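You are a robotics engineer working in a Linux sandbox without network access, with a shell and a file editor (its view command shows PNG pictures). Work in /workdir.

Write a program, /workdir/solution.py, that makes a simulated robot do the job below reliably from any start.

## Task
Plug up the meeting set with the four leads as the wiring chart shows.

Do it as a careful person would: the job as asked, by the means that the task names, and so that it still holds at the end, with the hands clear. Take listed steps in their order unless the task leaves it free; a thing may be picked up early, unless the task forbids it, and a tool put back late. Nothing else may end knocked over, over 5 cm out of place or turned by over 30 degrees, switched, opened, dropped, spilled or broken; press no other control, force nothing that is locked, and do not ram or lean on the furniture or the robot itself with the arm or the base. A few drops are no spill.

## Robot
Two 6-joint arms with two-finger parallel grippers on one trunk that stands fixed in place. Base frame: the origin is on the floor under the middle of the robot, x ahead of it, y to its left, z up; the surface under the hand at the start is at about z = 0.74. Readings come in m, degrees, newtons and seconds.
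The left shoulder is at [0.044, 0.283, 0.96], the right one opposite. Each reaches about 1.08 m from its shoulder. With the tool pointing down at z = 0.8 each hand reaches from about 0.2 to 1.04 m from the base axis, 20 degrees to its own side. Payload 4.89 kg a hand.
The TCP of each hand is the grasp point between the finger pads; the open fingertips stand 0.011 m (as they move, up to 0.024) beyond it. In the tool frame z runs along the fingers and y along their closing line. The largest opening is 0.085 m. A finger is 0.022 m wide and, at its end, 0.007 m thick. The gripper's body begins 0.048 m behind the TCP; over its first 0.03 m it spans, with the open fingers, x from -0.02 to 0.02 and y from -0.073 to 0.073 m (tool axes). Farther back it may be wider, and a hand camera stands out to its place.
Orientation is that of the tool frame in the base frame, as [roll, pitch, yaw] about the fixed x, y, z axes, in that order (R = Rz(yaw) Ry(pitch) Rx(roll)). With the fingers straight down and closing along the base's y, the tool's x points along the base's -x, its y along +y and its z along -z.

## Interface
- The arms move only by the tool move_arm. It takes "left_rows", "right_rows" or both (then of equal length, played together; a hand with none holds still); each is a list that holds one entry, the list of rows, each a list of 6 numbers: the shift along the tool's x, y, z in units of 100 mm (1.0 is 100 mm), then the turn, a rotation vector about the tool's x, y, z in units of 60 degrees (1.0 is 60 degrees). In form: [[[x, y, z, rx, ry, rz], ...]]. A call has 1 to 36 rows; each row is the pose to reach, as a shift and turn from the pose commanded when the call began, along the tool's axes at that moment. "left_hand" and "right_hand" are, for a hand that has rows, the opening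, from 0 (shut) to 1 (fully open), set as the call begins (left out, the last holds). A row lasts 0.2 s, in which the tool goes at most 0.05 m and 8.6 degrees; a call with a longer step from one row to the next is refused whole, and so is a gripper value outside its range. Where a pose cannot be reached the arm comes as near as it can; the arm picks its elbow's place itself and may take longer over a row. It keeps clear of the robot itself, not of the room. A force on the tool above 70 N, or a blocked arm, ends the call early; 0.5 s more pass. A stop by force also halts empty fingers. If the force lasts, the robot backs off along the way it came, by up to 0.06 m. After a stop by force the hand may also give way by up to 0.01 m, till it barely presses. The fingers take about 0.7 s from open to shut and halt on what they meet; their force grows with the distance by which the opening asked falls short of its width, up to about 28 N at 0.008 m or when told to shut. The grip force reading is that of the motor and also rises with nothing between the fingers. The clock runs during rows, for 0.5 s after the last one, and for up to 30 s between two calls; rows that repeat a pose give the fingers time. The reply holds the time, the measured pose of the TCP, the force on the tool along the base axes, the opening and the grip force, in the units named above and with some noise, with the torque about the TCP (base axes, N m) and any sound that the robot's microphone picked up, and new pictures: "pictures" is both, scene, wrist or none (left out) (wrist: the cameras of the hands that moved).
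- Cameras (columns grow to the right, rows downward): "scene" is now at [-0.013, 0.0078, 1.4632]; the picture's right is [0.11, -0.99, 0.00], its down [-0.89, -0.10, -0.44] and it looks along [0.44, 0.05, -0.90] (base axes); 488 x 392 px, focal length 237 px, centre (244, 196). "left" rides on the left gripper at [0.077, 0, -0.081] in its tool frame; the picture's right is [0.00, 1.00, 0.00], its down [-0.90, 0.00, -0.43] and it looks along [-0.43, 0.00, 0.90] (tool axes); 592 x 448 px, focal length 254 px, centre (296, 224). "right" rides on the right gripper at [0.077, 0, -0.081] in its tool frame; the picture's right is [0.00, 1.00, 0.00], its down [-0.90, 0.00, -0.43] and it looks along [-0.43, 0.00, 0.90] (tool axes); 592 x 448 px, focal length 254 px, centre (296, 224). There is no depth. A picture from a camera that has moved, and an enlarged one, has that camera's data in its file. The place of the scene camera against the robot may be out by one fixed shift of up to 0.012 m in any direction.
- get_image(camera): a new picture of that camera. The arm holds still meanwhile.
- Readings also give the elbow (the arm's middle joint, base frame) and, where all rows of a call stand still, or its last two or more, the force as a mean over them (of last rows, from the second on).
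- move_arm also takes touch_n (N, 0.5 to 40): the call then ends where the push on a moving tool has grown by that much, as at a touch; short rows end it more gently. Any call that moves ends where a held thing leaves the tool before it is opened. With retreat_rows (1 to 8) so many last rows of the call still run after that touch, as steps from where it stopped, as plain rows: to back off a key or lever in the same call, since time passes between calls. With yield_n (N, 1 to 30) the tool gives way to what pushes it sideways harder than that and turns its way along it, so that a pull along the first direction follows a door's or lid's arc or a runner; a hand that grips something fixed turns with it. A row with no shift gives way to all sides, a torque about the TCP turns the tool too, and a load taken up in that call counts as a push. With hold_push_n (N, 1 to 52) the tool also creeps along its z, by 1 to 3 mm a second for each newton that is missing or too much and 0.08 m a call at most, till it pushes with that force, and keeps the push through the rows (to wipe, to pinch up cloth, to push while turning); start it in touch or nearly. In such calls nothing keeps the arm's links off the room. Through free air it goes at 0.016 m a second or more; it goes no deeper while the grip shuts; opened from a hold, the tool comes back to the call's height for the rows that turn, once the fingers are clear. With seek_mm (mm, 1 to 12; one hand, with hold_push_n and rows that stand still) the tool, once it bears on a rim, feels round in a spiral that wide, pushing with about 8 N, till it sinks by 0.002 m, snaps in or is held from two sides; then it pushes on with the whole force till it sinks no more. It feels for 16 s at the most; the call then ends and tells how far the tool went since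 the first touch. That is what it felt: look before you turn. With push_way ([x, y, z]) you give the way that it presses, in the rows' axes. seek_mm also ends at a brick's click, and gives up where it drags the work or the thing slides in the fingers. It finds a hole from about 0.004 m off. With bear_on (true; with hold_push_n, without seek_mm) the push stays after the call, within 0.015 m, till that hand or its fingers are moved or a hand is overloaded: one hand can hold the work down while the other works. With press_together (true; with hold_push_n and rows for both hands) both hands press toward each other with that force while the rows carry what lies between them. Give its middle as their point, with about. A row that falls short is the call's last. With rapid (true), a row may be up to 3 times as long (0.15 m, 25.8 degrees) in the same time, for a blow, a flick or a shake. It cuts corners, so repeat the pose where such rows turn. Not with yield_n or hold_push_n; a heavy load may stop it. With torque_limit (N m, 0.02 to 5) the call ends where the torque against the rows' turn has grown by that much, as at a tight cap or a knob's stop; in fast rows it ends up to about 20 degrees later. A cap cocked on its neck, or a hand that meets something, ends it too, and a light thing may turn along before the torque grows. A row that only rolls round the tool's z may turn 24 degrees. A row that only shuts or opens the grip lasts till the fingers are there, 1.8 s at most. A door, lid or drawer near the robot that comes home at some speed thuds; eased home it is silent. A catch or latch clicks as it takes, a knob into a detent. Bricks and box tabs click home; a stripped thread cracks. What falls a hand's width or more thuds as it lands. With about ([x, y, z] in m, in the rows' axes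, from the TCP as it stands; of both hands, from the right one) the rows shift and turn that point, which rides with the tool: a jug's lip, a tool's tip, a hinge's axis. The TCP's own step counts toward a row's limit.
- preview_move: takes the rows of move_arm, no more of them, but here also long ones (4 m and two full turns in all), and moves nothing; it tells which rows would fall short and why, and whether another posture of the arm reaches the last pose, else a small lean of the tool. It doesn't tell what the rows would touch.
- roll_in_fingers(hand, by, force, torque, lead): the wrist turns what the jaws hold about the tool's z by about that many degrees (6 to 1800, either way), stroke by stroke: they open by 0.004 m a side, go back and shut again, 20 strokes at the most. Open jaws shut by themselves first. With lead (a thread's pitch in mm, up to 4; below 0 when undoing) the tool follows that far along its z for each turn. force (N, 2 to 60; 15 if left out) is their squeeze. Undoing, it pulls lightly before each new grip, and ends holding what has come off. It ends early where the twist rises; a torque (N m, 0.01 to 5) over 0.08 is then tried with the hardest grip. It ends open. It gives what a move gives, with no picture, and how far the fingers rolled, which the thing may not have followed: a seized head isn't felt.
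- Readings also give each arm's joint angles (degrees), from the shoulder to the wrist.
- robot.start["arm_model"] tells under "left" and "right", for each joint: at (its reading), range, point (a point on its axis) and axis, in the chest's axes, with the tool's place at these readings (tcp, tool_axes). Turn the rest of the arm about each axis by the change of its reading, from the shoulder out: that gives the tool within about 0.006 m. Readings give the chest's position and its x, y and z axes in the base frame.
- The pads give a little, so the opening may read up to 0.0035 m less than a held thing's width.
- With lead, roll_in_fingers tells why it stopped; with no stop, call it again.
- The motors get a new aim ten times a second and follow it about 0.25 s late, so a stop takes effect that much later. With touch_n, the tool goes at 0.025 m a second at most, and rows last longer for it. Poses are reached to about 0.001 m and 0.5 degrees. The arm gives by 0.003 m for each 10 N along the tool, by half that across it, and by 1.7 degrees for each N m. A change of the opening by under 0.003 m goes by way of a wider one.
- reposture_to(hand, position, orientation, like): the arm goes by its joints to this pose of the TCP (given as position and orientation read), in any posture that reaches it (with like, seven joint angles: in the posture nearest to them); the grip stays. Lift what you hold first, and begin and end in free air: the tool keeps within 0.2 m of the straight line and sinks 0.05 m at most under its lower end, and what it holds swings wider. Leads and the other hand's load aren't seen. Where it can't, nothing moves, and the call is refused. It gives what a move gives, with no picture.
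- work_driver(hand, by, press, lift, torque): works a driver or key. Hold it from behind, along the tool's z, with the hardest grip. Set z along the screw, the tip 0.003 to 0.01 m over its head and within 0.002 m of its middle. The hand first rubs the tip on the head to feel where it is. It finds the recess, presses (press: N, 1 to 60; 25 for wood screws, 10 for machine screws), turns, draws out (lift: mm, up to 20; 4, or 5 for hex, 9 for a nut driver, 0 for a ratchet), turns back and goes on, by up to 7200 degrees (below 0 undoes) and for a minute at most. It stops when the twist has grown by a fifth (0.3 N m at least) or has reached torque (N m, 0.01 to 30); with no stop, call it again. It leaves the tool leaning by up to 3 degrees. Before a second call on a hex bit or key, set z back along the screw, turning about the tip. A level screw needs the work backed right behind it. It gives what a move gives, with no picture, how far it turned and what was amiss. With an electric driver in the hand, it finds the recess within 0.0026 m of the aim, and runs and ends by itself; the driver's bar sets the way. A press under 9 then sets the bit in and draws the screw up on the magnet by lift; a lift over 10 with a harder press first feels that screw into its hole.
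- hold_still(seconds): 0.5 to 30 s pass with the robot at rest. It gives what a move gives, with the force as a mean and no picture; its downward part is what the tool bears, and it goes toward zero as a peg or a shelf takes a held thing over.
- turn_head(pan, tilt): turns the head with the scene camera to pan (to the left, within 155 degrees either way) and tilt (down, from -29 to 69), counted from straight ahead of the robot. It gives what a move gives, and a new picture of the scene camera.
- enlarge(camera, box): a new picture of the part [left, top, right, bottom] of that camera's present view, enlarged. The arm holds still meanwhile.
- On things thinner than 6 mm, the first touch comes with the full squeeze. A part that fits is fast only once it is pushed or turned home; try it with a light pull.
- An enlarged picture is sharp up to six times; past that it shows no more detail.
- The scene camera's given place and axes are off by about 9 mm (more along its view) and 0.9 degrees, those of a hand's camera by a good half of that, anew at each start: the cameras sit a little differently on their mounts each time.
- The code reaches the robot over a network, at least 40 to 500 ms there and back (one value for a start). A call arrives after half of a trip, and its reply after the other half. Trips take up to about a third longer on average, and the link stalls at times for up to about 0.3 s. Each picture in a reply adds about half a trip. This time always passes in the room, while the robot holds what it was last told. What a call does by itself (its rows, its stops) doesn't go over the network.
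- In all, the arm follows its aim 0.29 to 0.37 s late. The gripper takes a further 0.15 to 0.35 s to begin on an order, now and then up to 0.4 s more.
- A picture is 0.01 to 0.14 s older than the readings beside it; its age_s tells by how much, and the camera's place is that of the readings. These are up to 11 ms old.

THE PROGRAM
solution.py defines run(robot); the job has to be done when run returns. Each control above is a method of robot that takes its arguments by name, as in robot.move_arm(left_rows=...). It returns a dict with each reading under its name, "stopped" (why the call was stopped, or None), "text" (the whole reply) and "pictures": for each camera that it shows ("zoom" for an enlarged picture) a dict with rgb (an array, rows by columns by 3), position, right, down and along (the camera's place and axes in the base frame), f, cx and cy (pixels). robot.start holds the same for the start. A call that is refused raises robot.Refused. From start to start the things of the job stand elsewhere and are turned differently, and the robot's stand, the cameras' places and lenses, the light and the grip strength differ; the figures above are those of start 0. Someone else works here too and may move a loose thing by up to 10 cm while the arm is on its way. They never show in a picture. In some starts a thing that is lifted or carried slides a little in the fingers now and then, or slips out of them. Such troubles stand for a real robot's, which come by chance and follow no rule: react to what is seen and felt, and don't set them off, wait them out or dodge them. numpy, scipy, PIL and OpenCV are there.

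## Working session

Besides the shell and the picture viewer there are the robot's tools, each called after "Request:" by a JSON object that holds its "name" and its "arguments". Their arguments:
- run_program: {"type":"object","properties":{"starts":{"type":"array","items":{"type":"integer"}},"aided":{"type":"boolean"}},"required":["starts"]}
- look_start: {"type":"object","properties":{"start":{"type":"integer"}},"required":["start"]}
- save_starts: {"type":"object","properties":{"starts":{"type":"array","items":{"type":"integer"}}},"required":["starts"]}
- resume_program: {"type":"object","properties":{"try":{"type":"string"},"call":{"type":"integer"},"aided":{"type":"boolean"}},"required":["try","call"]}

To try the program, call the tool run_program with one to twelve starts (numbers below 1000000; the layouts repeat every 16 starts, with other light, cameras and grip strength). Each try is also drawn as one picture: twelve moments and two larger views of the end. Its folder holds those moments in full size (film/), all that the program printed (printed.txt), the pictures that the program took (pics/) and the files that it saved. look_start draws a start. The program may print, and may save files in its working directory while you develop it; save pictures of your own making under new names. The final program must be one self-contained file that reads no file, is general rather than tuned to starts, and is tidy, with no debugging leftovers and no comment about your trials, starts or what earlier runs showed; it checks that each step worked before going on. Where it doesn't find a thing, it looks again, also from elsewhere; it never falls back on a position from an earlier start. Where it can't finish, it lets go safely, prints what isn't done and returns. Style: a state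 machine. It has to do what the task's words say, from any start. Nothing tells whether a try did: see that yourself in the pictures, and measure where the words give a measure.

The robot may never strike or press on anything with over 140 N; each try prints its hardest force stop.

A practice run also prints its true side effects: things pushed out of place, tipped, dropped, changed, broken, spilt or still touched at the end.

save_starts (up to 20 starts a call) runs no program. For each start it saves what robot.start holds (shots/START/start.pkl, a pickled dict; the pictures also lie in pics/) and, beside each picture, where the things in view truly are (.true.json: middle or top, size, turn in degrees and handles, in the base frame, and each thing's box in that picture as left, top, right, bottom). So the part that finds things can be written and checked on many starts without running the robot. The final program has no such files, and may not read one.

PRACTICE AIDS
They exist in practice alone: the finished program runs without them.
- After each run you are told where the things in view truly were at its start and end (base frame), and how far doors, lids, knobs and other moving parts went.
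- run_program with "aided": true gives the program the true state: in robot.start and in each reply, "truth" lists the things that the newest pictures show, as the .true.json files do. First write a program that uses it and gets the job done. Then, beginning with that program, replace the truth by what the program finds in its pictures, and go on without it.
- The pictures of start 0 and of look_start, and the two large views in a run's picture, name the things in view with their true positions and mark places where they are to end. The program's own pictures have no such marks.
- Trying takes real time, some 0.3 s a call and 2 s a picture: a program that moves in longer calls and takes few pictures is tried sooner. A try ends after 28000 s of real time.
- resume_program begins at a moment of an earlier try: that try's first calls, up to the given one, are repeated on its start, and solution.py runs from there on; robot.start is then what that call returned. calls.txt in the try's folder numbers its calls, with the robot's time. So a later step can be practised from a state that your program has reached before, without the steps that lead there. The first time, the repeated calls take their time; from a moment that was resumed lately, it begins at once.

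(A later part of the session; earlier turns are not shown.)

View /workdir/dev/m.png

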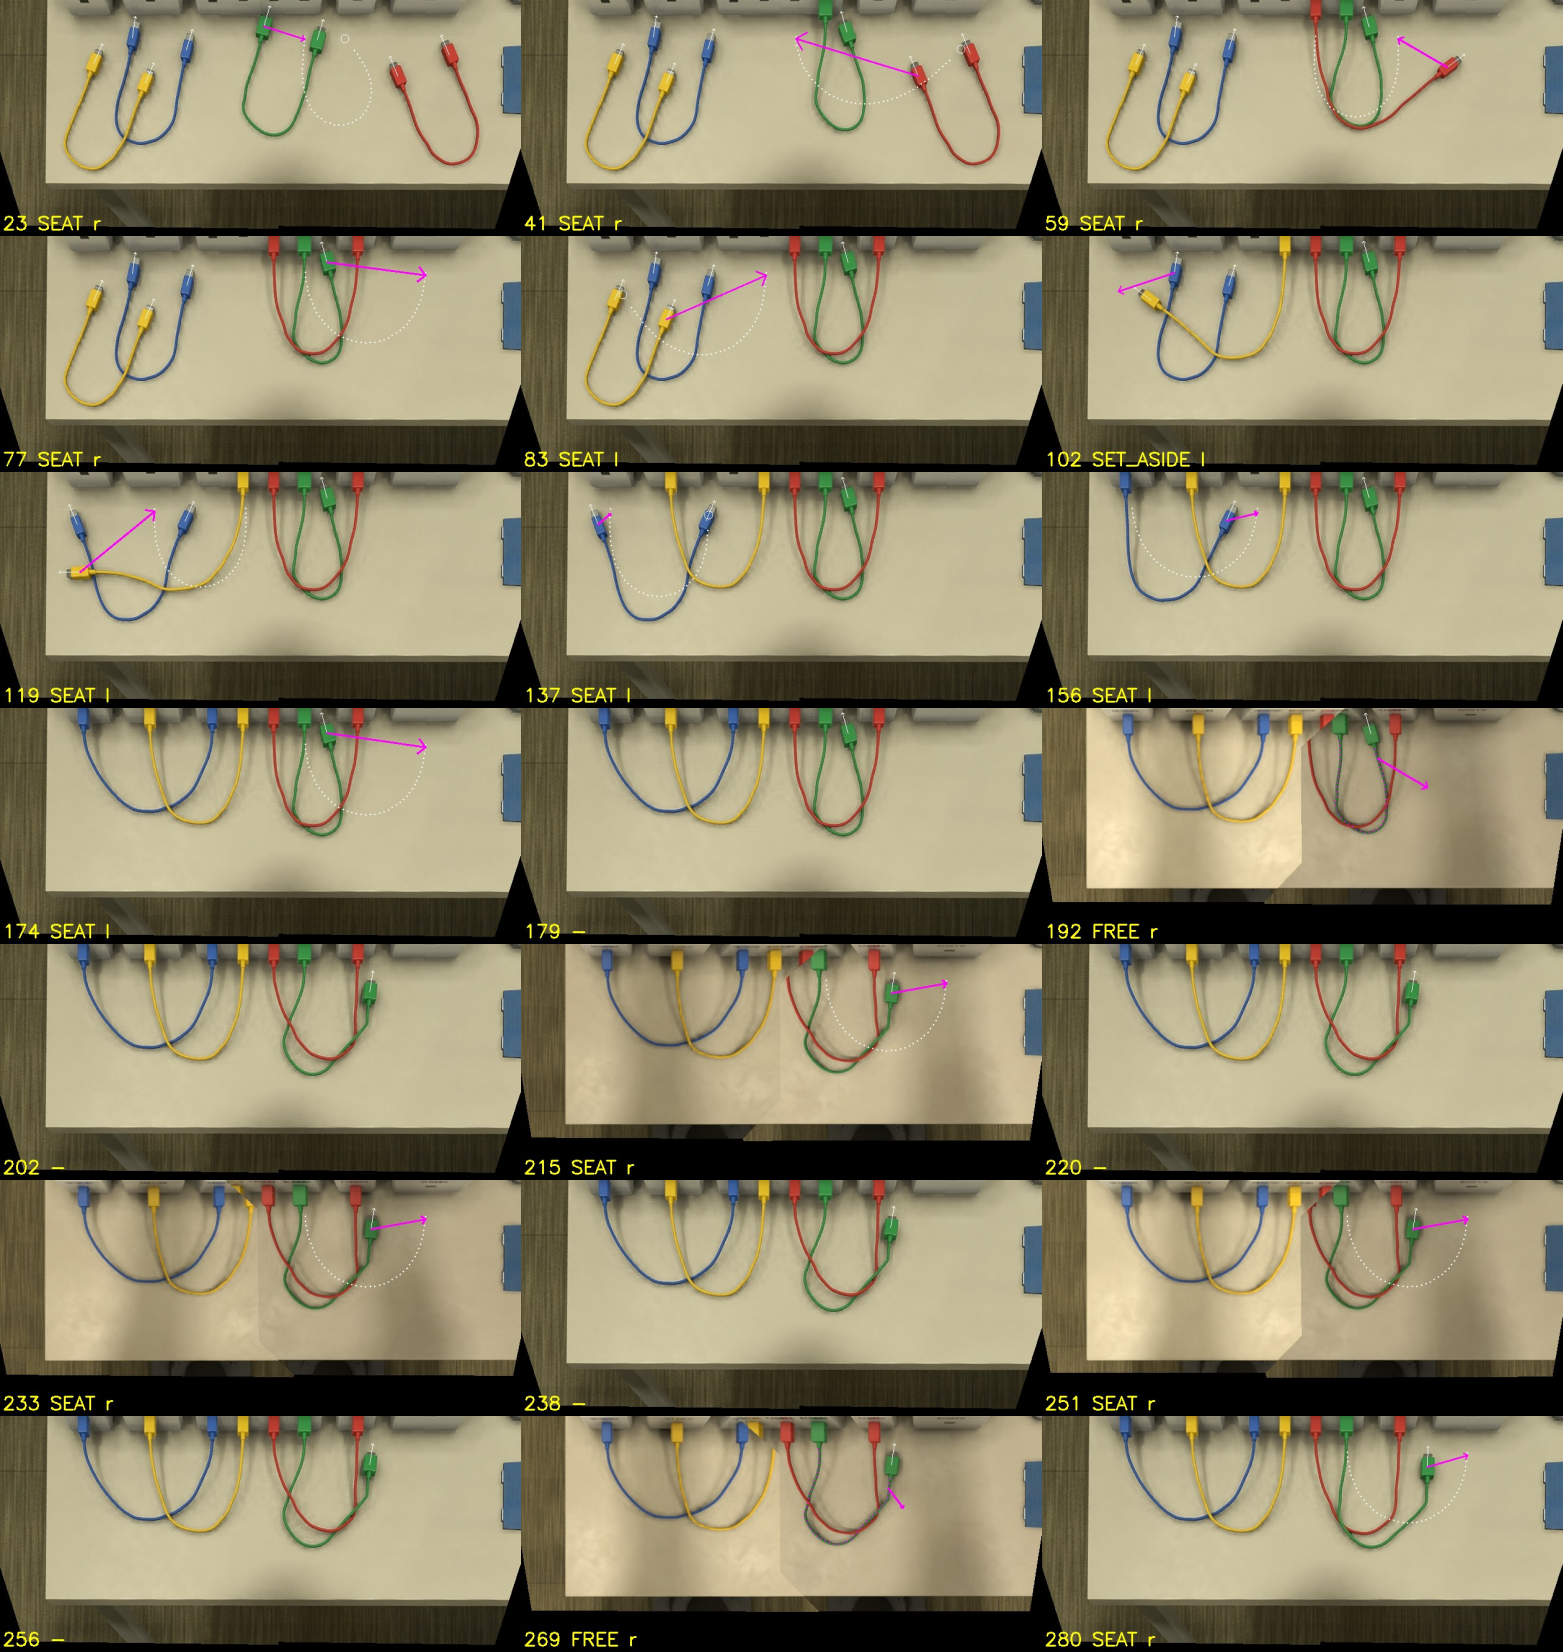

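```bash
cd /workdir && cp -r src dev/src_v22 && wc -l src/*.py && cat build.sh && cat src/a_head.py src/b_rig.py
```

```text
  170 src/a_head.py
  139 src/b_rig.py
   99 src/c_set.py
  268 src/d_plugs.py
   33 src/e_chart.py
  455 src/f_plan.py
  384 src/g_job.py
 1548 total
#!/bin/bash
cd /workdir
cat src/*.py > solution.py
for f in "$@"; do cat dev/$f.py >> solution.py; done
python3 -m py_compile solution.py && wc -l solution.py
"""Plug up the meeting set: four leads, eight sockets, as the wiring chart shows.

Lengths are in metres and angles in degrees unless a name says otherwise.
"""
import itertools
from collections import Counter
from contextlib import suppress
from dataclasses import dataclass, replace
from enum import Enum, auto
from functools import cache, reduce

import cv2
import numpy as np
from scipy import ndimage
from scipy.optimize import least_squares
from scipy.spatial.transform import Rotation

# ---------------------------------------------------------------- the robot

HANDS = ("left", "right")
SIDE = {"left": 1.0, "right": -1.0}
UP = np.array([0.0, 0.0, 1.0])
FULL_OPENING = 0.085
FINGER_REACH = 0.0245          # from the TCP to the ends of nearly shut fingers
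FINGER_HALF_WIDTH = 0.011
WRIST_BEHIND = 0.242           # from the TCP back to the middle of the wrist
CAMERA_ON_TOOL = np.array([0.077, 0.0, -0.081])
CAMERA_AXES_ON_TOOL = np.array([[0.0, -0.9027, -0.4303], [1.0, 0.0, 0.0], [0.0, -0.4303, 0.9027]])
NOMINAL_TABLE = 0.74

# ---------------------------------------------------------------- the meeting set

SOCKET_HEIGHT = 0.032          # above the table
# Along the row of devices from the middle of the hub, from left to right.
SOCKET_PLACES = np.array([0.275, 0.170, 0.072, 0.024, -0.024, -0.072, -0.155, -0.267])
SOCKET_NAMES = ("network box", "speaker", "hub port 1", "hub port 2", "hub port 3", "hub port 4",
                "camera", "screen")
COLOURS = ("blue", "yellow", "red", "green")


class Trouble(Exception):
    """A step did not work."""


# ---------------------------------------------------------------- geometry

def turn(axis, degrees):
    return Rotation.from_euler(axis, degrees, degrees=True).as_matrix()


def wrap(degrees):
    return (degrees + 180.0) % 360.0 - 180.0


def heading(degrees):
    return np.array([np.cos(np.radians(degrees)), np.sin(np.radians(degrees)), 0.0 * degrees])


TOOL_DOWN = np.diag([-1.0, 1.0, -1.0])


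@dataclass(frozen=True)
class Pose:
    """A pose of the tool. At yaw 0 its camera is on the robot's side and looks ahead; a lean
    takes the wrist back toward that side; a roll tips the closing line out of the level."""
    place: np.ndarray
    yaw: float = 0.0
    lean: float = 0.0
    roll: float = 0.0

    @property
    def axes(self):
        return turn("z", self.yaw) @ turn("x", self.roll) @ turn("y", -self.lean) @ TOOL_DOWN

    @property
    def angles(self):
        return np.array([self.yaw, self.lean, self.roll])

    def shifted(self, by):
        return replace(self, place=self.place + by)

    def at_height(self, z):
        return replace(self, place=np.array([self.place[0], self.place[1], z]))

    def steps_to(self, other, stride, swing):
        """Even steps, no longer than these, that end at another pose."""
        shift, twist = other.place - self.place, other.angles - self.angles
        count = int(np.ceil(max(1.0, np.linalg.norm(shift) / stride, np.abs(twist).sum() / swing)))
        return [Pose(self.place + shift * k / count, *(self.angles + twist * k / count)) for k in range(1, count + 1)]

    @staticmethod
    def from_axes(place, axes, near_yaw):
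        yaw, roll, pitch = Rotation.from_matrix(axes @ TOOL_DOWN).as_euler("ZXY", degrees=True)
        return Pose(np.array(place, float), near_yaw + wrap(yaw - near_yaw), -pitch, roll)


class View:
    """A picture with its camera. `fault` is the camera's error in its own axes: shift (3),
    turn in radians (3) and share of the focal length."""

    def __init__(self, picture, fault=np.zeros(7)):
        self.picture = picture
        self.rgb = np.asarray(picture["rgb"])
        left, _, right = np.linalg.svd(np.stack([picture[k] for k in ("right", "down", "along")], 1))
        axes = left @ right
        self.place = np.asarray(picture["position"]) + axes @ fault[:3]
        self.axes = axes @ Rotation.from_rotvec(fault[3:6]).as_matrix()
        self.focal = picture["f"] * (1.0 + fault[6])
        self.centre = np.array([picture["cx"], picture["cy"]], float)
        self.size = np.array(self.rgb.shape[1::-1])

    def project(self, points):
        local = (np.asarray(points) - self.place) @ self.axes
        return self.centre + self.focal * local[..., :2] / np.maximum(local[..., 2:], 1e-4)

    def ray(self, pixels):
        flat = (np.asarray(pixels, float) - self.centre) / self.focal
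        return np.concatenate([flat, np.ones_like(flat[..., :1])], -1) @ self.axes.T

    def on_level(self, pixels, z):
        ray = self.ray(pixels)
        return self.place + ray * (z - self.place[2]) / ray[..., 2:]

    def margin(self, pixels):
        """How far these pixels lie inside the picture."""
        return np.minimum(pixels, self.size - pixels).min(-1)

    def sample(self, image, pixels):
        """The values of an image of this view at a two-dimensional array of pixel places."""
        grid = np.clip(pixels - 0.5, -1e4, 1e4).astype(np.float32)
        return cv2.remap(image, grid[..., 0], grid[..., 1], cv2.INTER_LINEAR, borderMode=cv2.BORDER_REPLICATE)

    def box_round(self, points):
        """The box, of the picture's own shape, to enlarge so that it holds these points."""
        pixels = self.project(points).reshape(-1, 2)
        low, high = pixels.min(0), pixels.max(0)
        half = self.size / 2 * np.clip(((high - low) / self.size).max(), 1 / 6, 1.0)
        middle = np.clip((low + high) / 2, half, self.size - half)
        return [float(v) for v in (*(middle - half), *(middle + half))]


def box_corners(low, high):
    return np.array(list(itertools.product(*zip(low, high))), float)


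@dataclass(frozen=True)
class Row:
    """The frame of the devices: the origin is on the hub's face amid its sockets, x runs into
    the faces and y to the left."""
    origin: np.ndarray
    yaw: float

    @property
    def axes(self):
        return turn("z", self.yaw)

    @property
    def table(self):
        return self.origin[2] - SOCKET_HEIGHT

    def to_base(self, local):
        return self.origin + np.asarray(local, float) @ self.axes.T

    def to_local(self, points):
        return (np.asarray(points) - self.origin) @ self.axes

    def sockets(self):
        return self.to_base(np.outer(SOCKET_PLACES, [0.0, 1.0, 0.0]))


# ---------------------------------------------------------------- arms and cameras

class Rig:
    """The robot's controls, in poses of the base frame."""

    def __init__(self, robot):
        self.robot = robot
        self.reading = robot.start
        self.yaw = dict.fromkeys(HANDS, 0.0)
        self.fault = {camera: np.zeros(7) for camera in (*HANDS, "scene")}
        self.latest = dict(robot.start["pictures"])
        self.sounds = []

    def call(self, control, **arguments):
        try:
            reply = getattr(self.robot, control)(**arguments)
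        except self.robot.Refused as refusal:
            raise Trouble(f"{control} was refused: {refusal}") from refusal
        self.latest.update(reply.get("pictures") or {})
        self.sounds += [line for line in reply["text"].splitlines() if line.startswith("heard")]
        return reply

    def heard(self, sound):
        """Whether this sound has come since it was last asked about."""
        before = len(self.sounds)
        self.sounds = [line for line in self.sounds if sound not in line]
        return len(self.sounds) < before

    def pose(self, hand):
        axes = Rotation.from_euler("xyz", self.reading[hand + "_orientation"], degrees=True).as_matrix()
        return Pose.from_axes(self.reading[hand + "_position"], axes, self.yaw[hand])

    def opening(self, hand):
        return self.reading[hand + "_gripper_width"]

    def stretch(self, hand, pose):
        """The level way from an arm's upright first axis to its wrist."""
        axis = self.robot.start["arm_model"][hand]["point"][0]
        return (pose.place - WRIST_BEHIND * pose.axes[:, 2] - axis) * [1.0, 1.0, 0.0]

    def steps(self, hand, start, poses, stride, swing):
        """Short steps through the poses that keep the wrist away from the arm's own axis."""
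        steps = [start]
        for goal in poses:
            start = steps[-1]
            least = min(0.33, *(np.linalg.norm(self.stretch(hand, end)) for end in (start, goal)))
            for step in start.steps_to(goal, 0.95 * stride, swing):
                way = self.stretch(hand, step)
                steps += steps[-1].steps_to(step.shifted(way * max(0.0, least / np.linalg.norm(way) - 1.0)), stride, swing + 0.1)
        return steps[1:]

    def rows(self, hand, poses):
        start = self.pose(hand)
        shifts = [start.axes.T @ (pose.place - start.place) * 10.0 for pose in poses]
        twists = [Rotation.from_matrix(start.axes.T @ pose.axes).as_rotvec(degrees=True) / 60.0 for pose in poses]
        return [np.hstack([shifts, twists]).tolist()]

    def move(self, paths, stride=0.04, rest=1, opening=None, look=False, touch=None):
        """Lead each hand in `paths` through its poses. Tells whether a touch ended the move."""
        steps = {hand: self.steps(hand, self.pose(hand), poses, stride, 8.0) for hand, poses in paths.items()}
        count = max(map(len, steps.values())) + rest
        steps = {hand: poses + poses[-1:] * (count - len(poses)) for hand, poses in steps.items()}
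        wide_turn = any(np.ptp([pose.yaw for pose in poses]) > 150.0 for poses in steps.values())
        for part in np.array_split(np.arange(count), np.ceil(count / (20 if wide_turn else 32))):
            parts = {hand: self.pose(hand).steps_to(poses[part[0]], 0.048, 8.5) + poses[part[0] + 1:part[-1] + 1]
                     for hand, poses in steps.items()}
            longest = max(map(len, parts.values()))
            arguments = {hand + "_rows": self.rows(hand, poses + poses[-1:] * (longest - len(poses)))
                         for hand, poses in parts.items()}
            if opening is not None:
                arguments.update({hand + "_hand": opening / FULL_OPENING for hand in paths})
            if look and part[-1] == count - 1:
                arguments["pictures"] = "wrist"
            if touch:
                arguments["touch_n"] = touch
            self.reading = self.call("move_arm", **arguments)
            for hand, poses in parts.items():
                self.yaw[hand] = poses[len(poses) // 2].yaw
                self.yaw[hand] = self.pose(hand).yaw
            stopped = self.reading["stopped"]
            if stopped and touch and "as was asked" in stopped:
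                return True
            if stopped or "out of reach" in self.reading["text"]:
                raise Trouble(stopped or "the arm fell short")
        return False

    def go(self, hand, *poses, **options):
        return self.move({hand: list(poses)}, **options)

    def settle(self, hand, pose):
        """Go to a pose and take out what the arm stays short of it."""
        for _ in range(3):
            self.go(hand, pose, stride=0.01)
            if np.linalg.norm(self.pose(hand).place - pose.place) < 0.0009:
                return

    def set_fingers(self, hand, opening):
        """Open or shut the fingers, and wait till they stand. Gives the opening."""
        for _ in range(3):
            self.go(hand, self.pose(hand), opening=opening, rest=3)
            if abs(self.opening(hand) - opening) < 0.002 or self.reading[hand + "_finger_force"] > 10.0:
                break
        return self.opening(hand)

    def reaches(self, hand, poses):
        if not all(0.30 < np.linalg.norm(self.stretch(hand, pose)) < 0.87 for pose in poses):
            return False
        steps = self.steps(hand, self.pose(hand), poses, 0.12, 45.0)
        try:
            return "fall short" not in self.call("preview_move", **{hand + "_rows": self.rows(hand, steps)})["text"]
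        except Trouble:
            return False

    def reposture(self, hand, pose):
        """Go by the joints, to a posture like the one at the start."""
        self.reading = self.call("reposture_to", hand=hand, position=pose.place.tolist(),
                                 orientation=Rotation.from_matrix(pose.axes).as_euler("xyz", degrees=True).tolist(),
                                 like=list(self.robot.start[hand + "_joint angles"]))
        self.yaw[hand] = pose.yaw

    def turn_head(self, pan, tilt):
        self.reading = self.call("turn_head", pan=pan, tilt=tilt)

    def view(self, camera):
        """The picture that the last looking move or head turn brought."""
        return View(self.latest[camera], self.fault[camera])

    def enlarge(self, camera, points):
        """An enlarged picture of these points of the base frame."""
        picture = self.latest[camera]
        if camera in HANDS:
            pose = self.pose(camera)
            right, down, along = (pose.axes @ CAMERA_AXES_ON_TOOL).T
            picture = {**picture, "right": right, "down": down, "along": along,
                       "position": pose.place + pose.axes @ CAMERA_ON_TOOL}
        box = View(picture, self.fault[camera]).box_round(points)
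        return View(self.call("enlarge", camera=camera, box=box)["pictures"]["zoom"], self.fault[camera])
```

```bash
cd /workdir && cat src/f_plan.py
```

```text
# ---------------------------------------------------------------- planning

PARK = {hand: Pose(np.array([0.28, 0.69 * SIDE[hand], 1.08])) for hand in HANDS}
TRAVEL_HEIGHT = 0.19           # of the TCP above the table: the fingers clear every device
LOOK_GAP = 0.020               # from a plug's tip to its socket while both are measured
PUSH_GAP = 0.007               # and as the push begins
PLAY = 0.005                   # between an open finger and a plug
PINCH_OPENING = 0.016          # of the fingers over a cable

# In the row's frame: the least x, the least and greatest y, and the top of what stands there.
FIXTURES = ((0.000, -0.340, 0.320, 0.030),      # the devices' boxes
            (0.004, -0.193, -0.117, 0.117),     # the camera
            (0.009, -0.330, -0.204, 0.055),     # the screen's foot
            (0.030, -0.330, -0.204, 0.095),     # the screen
            (0.110, -0.450, 0.450, 0.240))      # the chart
FREE_TABLE = np.array([[-0.258, -0.375], [0.0, 0.335]])


def on_table(row, point):
    local = row.to_local(point)[:2]
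    return bool(np.all((local > FREE_TABLE[0]) & (local < FREE_TABLE[1])))


def aim(target, yaw, lean, distance):
    """The pose in which a hand's camera looks straight at a point from this far."""
    axes = Pose(np.zeros(3), yaw, lean).axes
    camera = target - distance * (axes @ CAMERA_AXES_ON_TOOL)[:, 2]
    return Pose(camera - axes @ CAMERA_ON_TOOL, yaw, lean)


def plug_at(row, socket, colour, gap=None):
    """A plug in line with a socket: home, or with its tip this far before the face."""
    plug = Plug(colour, row.sockets()[socket], row.axes)
    return replace(plug, place=plug.along(-BODY_LENGTH / 2 if gap is None else -plug.nose - gap))


def grip_on(plug, lean, row, near_yaw):
    """The pose that takes a plug by its narrow sides, leaning this much against its axis."""
    yaw, dip, _ = plug.angles
    pose = Pose(plug.along(-0.002), near_yaw + wrap(yaw - near_yaw), lean - np.clip(dip, -15.0, 15.0))
    pose = pose.shifted((0.003 - FINGER_REACH) * pose.axes[:, 2])
    lowest = pose.place[2] + FINGER_REACH * pose.axes[2, 2] - FINGER_HALF_WIDTH * abs(pose.axes[2, 0])
    return pose.shifted(UP * max(0.0, row.table + 0.0012 - lowest))


def pose_that_brings(plug, pose, goal):
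    """The pose that brings a plug, now held at `pose`, to `goal`."""
    swing = goal.axes @ plug.axes.T
    return Pose.from_axes(goal.place + swing @ (pose.place - plug.place), swing @ pose.axes, goal.angles[0])


def between_fingers(plug, pose):
    """A plug as the shut fingers set it: midway between them and square to them."""
    across = pose.axes[:, 1]
    forward = plug.axes[:, 0] - (plug.axes[:, 0] @ across) * across
    forward /= np.linalg.norm(forward)
    place = plug.place - ((plug.place - pose.place) @ across) * across
    return Plug(plug.colour, place, np.stack([forward, across, np.cross(forward, across)], 1))


def carry_path(plug, grip, row, goal, run_up=0.0):
    """Poses that draw a held plug ahead by `run_up`, lift it, take it over the other leads and
    lower it to `goal`."""
    height = row.table + np.clip(0.05 + 0.25 * np.linalg.norm(goal.place - plug.place), 0.06, 0.11)
    ahead, slide = row.axes[:, 0], run_up * (heading(plug.angles[0]) + 0.15 * UP)
    end = pose_that_brings(plug, grip, goal)
    room = 0.05 + 0.045 * min(1.0, abs(grip.yaw - row.yaw) / 70.0)
    drawn = [grip.shifted(0.003 * UP), grip.shifted(0.003 * UP + slide)] if run_up else []
    lifted = grip.shifted(slide + UP * max(0.01, height - (plug.place + slide)[2]))
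    backed = lifted.shifted(-ahead * max(0.0, row.to_local(plug.place + slide)[0] + room))
    over = end.shifted(UP * (height - goal.place[2]) - ahead * max(0.0, row.to_local(goal.place)[0] + room))
    return [*drawn, lifted, backed, over, end]


def bent_cable(start, place, side, yaw=None):
    """How a springy cable runs that leaves the plug `start`, curls to one side (1 is the left)
    and ends in a plug at `place`, which is free to turn unless its yaw is given. Gives points
    along the cable and that plug's heading."""
    links = np.append(np.full(LINKS // 2, 2 * CABLE_LENGTH / LINKS), TAIL)
    root, first = start.along(-TAIL), start.angles[0] + 180.0

    def misses(angles):
        reach = root + links @ heading(angles).T - place
        clamp = 0.0 if yaw is None else wrap(angles[-1] - yaw)
        return np.concatenate([np.diff(angles, prepend=first), 10000.0 * reach[:2], [clamp]])

    angles = least_squares(misses, first - side * np.linspace(0.0, 180.0, len(links)), method="lm", ftol=1e-4).x
    halves = np.repeat((links * heading(angles)).T[:-1] / 2, 2, axis=0)
    return root + np.cumsum(np.vstack([np.zeros(3), halves]), 0), angles[-1]


def gaps_between(points, others):
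    """For each point, the level distance to the nearest of the others."""
    return np.linalg.norm(points[:, None, :2] - others[:, :2], axis=2).min(1)


def crossings(curve, other):
    """The numbers of the links at which a curve crosses another, seen from above."""
    def straddled(one, two):
        spans, offsets = np.diff(one, axis=0)[:, None], two - one[:-1, None]
        return np.diff(spans[..., 0] * offsets[..., 1] > spans[..., 1] * offsets[..., 0], axis=1)

    return np.nonzero(straddled(curve, other) & straddled(other, curve).T)[0]


def way_along(curve):
    return np.concatenate([[0.0], np.cumsum(np.linalg.norm(np.diff(curve, axis=0), axis=1))])


def headings_along(curve):
    """The heading at each point of a curve, without jumps of a full turn."""
    ways = np.gradient(ndimage.uniform_filter1d(curve, 3, axis=0, mode="nearest"), axis=0)
    return np.degrees(np.unwrap(np.arctan2(ways[:, 1], ways[:, 0])))


def finger_marks(place, yaw, inner, outer):
    """Points of the table to both sides of a line, under fingers that come down astride it."""
    across = np.linspace(inner, outer, 6)
    return place + level_points(np.linspace(-0.013, 0.010, 9), [*across, *-across]) @ turn("z", yaw).T


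def crowding(plug, table, play):
    """The shares of the places beside a plug, where the fingers come down, and of its top that
    other leads lie on."""
    marks = finger_marks(plug.place, plug.angles[0], plug.width / 2 + 0.002, plug.width / 2 + play + 0.008)
    top = plug.to_base(level_points(np.linspace(-0.014, 0.020, 12), np.linspace(-0.006, 0.006, 5)))
    return table.cover(marks, but=plug.colour), table.cover(top, but=plug.colour)


def tethered(pose, root, length):
    """The pose, brought in so that its fingertips are no farther than this from a point."""
    span = pose.place - FINGER_REACH * UP - root
    level = np.sqrt(max(length ** 2 - span[2] ** 2, 0.0))
    return pose.shifted(span * [1.0, 1.0, 0.0] * min(0.0, level / np.linalg.norm(span[:2]) - 1.0))


def hand_points(pose, opening):
    """Points in and on a hand, with the room between its fingers."""
    z = np.arange(FINGER_REACH, -0.15, -0.008)
    levels = (-0.15, -0.10, -0.078, -0.048, -0.018, -0.010)
    half_x = np.interp(z, levels, (0.042, 0.040, 0.022, 0.020, 0.014, FINGER_HALF_WIDTH))
    half_y = np.interp(z, levels, (0.045, 0.060, 0.073, 0.070, opening / 2 + 0.018, opening / 2 + 0.007))
    sections = level_points([-1.0, 0.0, 1.0], np.linspace(-1.0, 1.0, 9))
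    body = sections * np.stack([half_x, half_y, z], 1)[:, None] + z[:, None, None] * UP
    camera = CAMERA_ON_TOOL + box_corners(np.full(3, -0.024), np.full(3, 0.024))
    return pose.place + np.concatenate([body.reshape(-1, 3), camera]) @ pose.axes.T


@dataclass
class End:
    """An end of a lead that is not home: its socket, its plug if that is seen, and the lead's
    other plug and socket."""
    colour: str
    socket: int
    plug: Plug
    partner: Plug
    partner_socket: int

    @property
    def outward(self):
        """1 if this end belongs to the left of its partner, else -1."""
        return 1.0 if self.socket < self.partner_socket else -1.0


@dataclass(eq=False)
class Lead:
    """A lead as it lies, or as it is foreseen to lie once more of its plugs are home."""
    colour: str
    plugs: dict                # by socket
    loose: frozenset           # the sockets whose plugs are not home
    cable: np.ndarray          # from its left plug to its right one
    doubt: float = 0.0         # how far it may lie from there

    def line_from(self, socket):
        """Points along the whole lead, from the tip of one plug to that of the other."""
        first, last = self.plugs[socket], self.plugs[sum(self.plugs) - socket]
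        cable = self.cable if socket == min(self.plugs) else self.cable[::-1]
        return np.vstack([first.along(first.nose), cable, last.along(last.nose)])

    @property
    def line(self):
        return self.line_from(min(self.plugs))


class Work(Enum):
    SEAT = auto()              # take the plug home
    SET_ASIDE = auto()         # move it out of another plug's way
    FREE = auto()              # draw it into the open by its cable


@dataclass
class Plan:
    work: Work
    end: End
    grip: Pose = None
    path: list = None
    goal: Plug = None
    hand: str = None
    lean: float = 0.0
    run_up: float = 0.0
    misses: int = 0


def shading(row, socket, place):
    """From 0 to 1: how much a plug that is home keeps the fingers from one on the table."""
    x, y, _ = row.to_local(place)
    return float(np.interp(abs(y - SOCKET_PLACES[socket]), (0.028, 0.040), (1, 0)) * np.interp(x, (-0.105, -0.075), (0, 1)))


def hindrance(row, plug, doubt, other):
    """How much another lead is in the way of the fingers that take a plug."""
    body = np.array([plug.along(k) for k in (-0.012, 0.0, 0.012)])
    doubt += other.doubt
    cost = np.interp(gaps_between(body, other.cable).min(), (0.013, 0.024 + doubt), (1.5, 0.0))
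    for socket, its in other.plugs.items():
        if socket in other.loose:
            cost += np.interp(gaps_between(body, its.place[None]).min(), (0.024, 0.034 + doubt), (2.0, 0.0))
        else:
            cost += 3.0 * shading(row, socket, plug.place)
    return cost


def entanglement(row, socket, lead, after, other, under):
    """How badly another lead fares when a plug is taken home: whether it is swept along, and,
    if it lies on top, whether it is dragged or the moved cable is hooked round it."""
    start, end = lead.line_from(socket), after.line_from(socket)
    low = slice(LINKS // 2, None)
    swept = np.linspace(start[low], end[low], 16)[2:].reshape(-1, 3)
    cost = sum(np.interp(gaps_between(other.plugs[k].place[None], swept)[0], (0.01, 0.025), (0.7, 0.0)) for k in other.loose)
    met = crossings(start, other.line) if under else []
    if len(met):
        moved = np.linalg.norm((end - start)[met, :2], axis=1).max() + 0.002 * max(0, LINKS // 2 - met[0])
        cost += np.interp(moved, (0.02, 0.18), (0.0, (0.2, 1.2, 2.0)[len(other.loose)]))
        route = np.array([lead.plugs[socket].place, row.to_base([-0.06, SOCKET_PLACES[socket], 0.0]), end[0]])
        cost += np.interp(met[0], (2, 9), (2.0, 0.7)) * (len(crossings(route, other.line)) % 2)
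    return cost


def awkwardness(row, socket, lead):
    """How troublesome it is, by the lead's own lie, to take this plug of it home next."""
    other, place = sum(lead.plugs) - socket, lead.plugs[socket].place
    if other not in lead.loose:
        return 3.0 * shading(row, other, place) + 1.5 * (not on_table(row, place))
    gap = row.to_local(lead.plugs[other].place)[1] - SOCKET_PLACES[socket]
    return np.interp(gap * np.sign(socket - other), (0.0, 0.06, 0.11, 0.27, 0.36), (2.5, 0.6, 0.0, 0.0, 1.2))


def after_seating(row, lead, socket):
    """How a lead will lie once this plug of it is home too."""
    colour, other = lead.colour, sum(lead.plugs) - socket
    home, partner = plug_at(row, socket, colour), lead.plugs[other]
    side = 1 if other < socket else -1
    if other not in lead.loose:
        cable, _ = bent_cable(home, partner.place, side, row.yaw)
        return Lead(colour, {socket: home, other: partner}, frozenset(), cable[::-side], 0.006)
    origin, start, gap = row.to_local([home.place, lead.plugs[socket].place, partner.place])[:, :2]
    gap = gap - origin
    gap += np.interp(np.linalg.norm(gap), (0.10, 0.20), (0.33, 0.08)) * (origin - start)
    gap[1] = side * max(side * gap[1], 0.065)
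    place = row.to_base([*(origin + gap * min(1.0, 0.29 / np.linalg.norm(gap))), 0.0])
    cable, yaw = bent_cable(home, place, side)
    return Lead(colour, {socket: home, other: lying(colour, place, yaw, row)}, frozenset([other]), cable[::-side], 0.012)


class Forecast:
    """A search through the orders in which the loose plugs can be taken home. A state is the
    leads as they lie and the set of pairs of colours whose first lies under its second."""

    def __init__(self, row):
        self.row = row
        self.seated = cache(lambda lead, socket: after_seating(row, lead, socket))
        self.meetings = cache(lambda lead, other: len(crossings(lead.line, other.line)))
        self.own_cost = cache(lambda lead, socket: awkwardness(row, socket, lead))
        self.pair_cost = cache(self.pair_cost)
        self.orders = cache(self.orders)

    def pair_cost(self, lead, socket, other, under):
        return (hindrance(self.row, lead.plugs[socket], lead.doubt, other) + 0.25 * (len(other.loose) == 1)
                + entanglement(self.row, socket, lead, self.seated(lead, socket), other, under))

    def step(self, leads, pile, lead, socket):
        """The cost of taking a plug home, and the state that follows."""
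        after, others, pile = self.seated(lead, socket), leads - {lead}, set(pile)
        cost = self.own_cost(lead, socket)
        for other in others:
            below, above = (lead.colour, other.colour), (other.colour, lead.colour)
            cost += self.pair_cost(lead, socket, other, below in pile)
            kept = self.meetings(lead, other) if below in pile else 0
            pile -= {above} if after.loose and self.meetings(after, other) else {above, below}
            if other.loose and self.meetings(after, other) > kept:
                pile.add(above)
        return cost, others | {after}, frozenset(pile)

    def orders(self, leads, pile):
        """For each plug that could be next, the cost of the best order that begins with it and
        that order's sockets; the cheapest first."""
        found = []
        for lead in leads:
            for socket in lead.loose:
                cost, *state = self.step(leads, pile, lead, socket)
                rest, sockets = (self.orders(*state) or [(0.0, ())])[0]
                found.append((cost + rest, (socket, *sockets)))
        return sorted(found)


class Desk:
    """What is known of the leads, and what is best done with them next."""
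    EASY = 1.2

    def __init__(self, row, wiring):
        self.row, self.wiring = row, wiring
        self.seated = set()
        self.map = None
        self.ends = []
        self.leads = {}
        self.pile = frozenset()
        self.forecast = None
        self.setbacks = []
        self.moves = Counter()

    def seated_plugs(self):
        return [plug_at(self.row, socket, self.wiring[socket]) for socket in self.seated]

    def update(self, views):
        """Find the loose plugs, the run of each lead whose plugs are both seen, and which of
        these lies under which."""
        self.map, self.forecast = TableMap(views, self.row), Forecast(self.row)
        self.ends, self.leads = [], {}
        for colour in COLOURS:
            pair = [k for k, wanted in enumerate(self.wiring) if wanted == colour]
            free = [k for k in pair if k not in self.seated]
            loose = [plug for plug in self.map.plugs(colour, self.seated_plugs()) if on_table(self.row, plug.place)][:len(free)]
            if loose and len(free) == 2:
                headings = headings_along(self.map.cable_from(loose[0]))
                free = free if headings[-1] > headings[0] else free[::-1]
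            plugs = {k: plug_at(self.row, k, colour) for k in pair if k in self.seated} | dict(zip(free, loose))
            self.ends += [End(colour, k, plugs.get(k), plugs.get(sum(pair) - k), sum(pair) - k) for k in free]
            if len(plugs) == 2:
                cable = self.map.cable_from(plugs[pair[0]]) if pair[1] in free else self.map.cable_from(plugs[pair[1]])[::-1]
                self.leads[colour] = Lead(colour, plugs, frozenset(free), cable)
        self.pile = frozenset((lead.colour, other.colour) for lead, other in itertools.permutations(self.leads.values(), 2)
                              if lead.loose and self.map.covers(other.colour, lead.cable))

    def orders(self):
        return self.forecast.orders(frozenset(self.leads.values()), self.pile)

    def clear(self, points, margin=0.002):
        """Whether these points keep off the devices and out from under the plugs that are home."""
        seated = [(-TAIL - 0.022, *(SOCKET_PLACES[k] + PLUG_SIZES[self.wiring[k]][0] * np.array([-0.5, 0.5])), 0.007)
                  for k in self.seated]
        front, right, left, top = np.array([*FIXTURES, *seated]).T
        x, y, z = self.row.to_local(points).T[..., None]
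        return not np.any((x > front - margin) & (y > right - margin) & (y < left + margin) & (z < top + margin))

    def fits(self, poses, opening):
        """Whether a hand can go through these poses."""
        steps = [step for one, other in zip(poses, poses[1:]) for step in one.steps_to(other, 0.02, 15.0)]
        return all(self.clear(hand_points(pose, opening)) for pose in (poses[0], *steps))

    def run_up(self, plug, grip):
        """How far to draw a plug ahead before lifting it, so that a lead that lies across its
        cable does not lodge behind its boot."""
        cable = self.map.cable_from(plug)
        covered = [way for way, link in zip(way_along(cable), zip(cable, cable[1:]))
                   if self.map.cover(np.linspace(*link, 4), but=plug.colour)]
        for way in np.arange(0.06 - min(covered, default=1.0), 0.01, -0.005):
            slide = way * heading(plug.angles[0])
            tip = plug.along(plug.nose) + slide
            if on_table(self.row, tip) and self.clear([tip], 0.015) and self.fits([grip.shifted(slide)], plug.width + 2 * PLAY):
                return way
        return 0.0

    def note_setback(self, plan):
        self.setbacks.append((plan.work is Work.FREE, plan.end.socket, plan.grip.place))

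    def setbacks_at(self, end, place, by_cable=False):
        return sum(by_cable == was_cable and end.socket == socket and np.linalg.norm((place - there)[:2]) < 0.02
                   for was_cable, socket, there in self.setbacks)

    def taking_cost(self, end):
        beside, over = crowding(end.plug, self.map, PLAY)
        return 7.0 * beside + 20.0 * over + 1.1 * self.setbacks_at(end, end.plug.place)

    def easy_plans(self):
        """Plugs that can be taken home as they lie, each after those that it would bury."""
        order = {sockets[0]: cost for cost, sockets in self.orders()}
        ready = [end for end in self.ends if end.socket in order and self.taking_cost(end) < self.EASY]
        for end in sorted(ready, key=lambda end: order[end.socket] + self.taking_cost(end)):
            for other in ready:
                if other.colour != end.colour and self.moves[other.socket] < 2 and shading(self.row, end.socket, other.plug.place) > 0.4:
                    yield Plan(Work.SET_ASIDE, other)
            yield Plan(Work.SEAT, end)

    def hard_plans(self):
        """Everything else that could be done, the most promising first."""
        options = [(self.taking_cost(end), Plan(Work.SEAT, end)) for end in self.ends if end.plug]
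        for end in self.ends:
            options += [(1.7 + 0.7 * self.moves[end.socket] + 12.0 * rest, Plan(Work.FREE, end, grip, path))
                        for rest, grip, path in self.pinches(end)]
        return [plan for _, plan in sorted(options, key=lambda option: option[0])]

    def free_spots(self, end, start):
        """Places to lay an end's plug on where it can be taken again, the best first, each with
        the way that its cable will run."""
        partner = end.partner or plug_at(self.row, end.partner_socket, end.colour)
        anchor = self.row.to_local(partner.place)
        clearing = level_points(np.linspace(-0.03, 0.03, 13), np.linspace(-0.03, 0.03, 13))
        done = [reduce(self.forecast.seated, lead.loose, lead) for lead in self.leads.values() if lead.colour != end.colour]
        spots = []
        for x, y in itertools.product(np.arange(-0.17, -0.06, 0.02), np.arange(-0.32, 0.30, 0.015)):
            spot = lying(end.colour, self.row.to_base([x, y, 0.0]), self.row.yaw, self.row)
            gap = end.outward * (y - anchor[1])
            if gap > 0.04 and np.hypot(x - anchor[0], gap) < 0.26:
                cost = (25.0 * self.map.cover(spot.place + clearing, but=end.colour)
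                        + sum(hindrance(self.row, spot, 0.012, lead) for lead in done)
                        + 10.0 * np.linalg.norm((spot.place - start)[:2]) + 25.0 * max(0.0, 0.085 - gap))
                spots.append((cost, spot.place))
        for _, place in sorted(spots, key=lambda item: item[0])[:25]:
            cable, yaw = bent_cable(partner, place, end.outward)
            yield lying(end.colour, place, yaw, self.row), cable

    def pinches(self, end):
        """Ways to draw an end's plug into the open: the length of cable beyond the fingers, the
        pose that pinches it and the poses that follow."""
        if not end.partner:
            return
        cable = self.map.cable_from(end.partner)
        way, headings = way_along(cable), headings_along(cable)
        length = CABLE_LENGTH
        if end.plug:
            misses = gaps_between(cable, end.plug.along(-TAIL)[None])
            length = way[misses.argmin()] + misses.min() if misses.min() < 0.04 else length
        _, laid = next(self.free_spots(end, cable[-1]), (None, cable))
        laid_way, laid_headings = way_along(laid), headings_along(laid)
        low = self.row.table + FINGER_REACH + 0.0008
        for k in np.flatnonzero((way > 0.10) & (way < length - 0.010)):
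            place, rest = cable[k], length - way[k]
            own = self.map.at(self.map.tints[end.colour], cable[k - 1:k + 2]).min()
            beside = self.map.cover(finger_marks(place, headings[k], 0.0055, PINCH_OPENING / 2 + 0.008))
            across = self.map.cover(cable[k - 2:k + 3], but=end.colour)
            if own < 0.4 or beside > 0.02 or across or not on_table(self.row, place) or self.setbacks_at(end, place, True):
                continue
            j = np.abs(laid_way[-1] - laid_way - rest).argmin()
            swing = (laid_headings[j] - laid_headings[0]) - (headings[k] - headings[0])
            swing += wrap(laid_headings[j] - headings[k] - swing)
            yaw = wrap(2.0 * headings[k] + swing) / 2 - swing / 2
            high = low + (0.035 if end.plug else np.clip(rest, 0.035, 0.4 * way[k]))
            grip, goal = Pose(place, yaw).at_height(low), Pose(laid[j], yaw + swing).at_height(low + 0.003)
            drawn = grip.shifted(0.008 * UP - 0.035 * heading(headings[k]))
            path = [grip.shifted(0.006 * UP), drawn, drawn.at_height(high), goal.at_height(high), goal]
            slack = max(0.8 * way[k], np.linalg.norm(place - cable[0]))
            if on_table(self.row, goal.place):
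                yield rest, grip, [tethered(pose, cable[0], slack) for pose in path]
```

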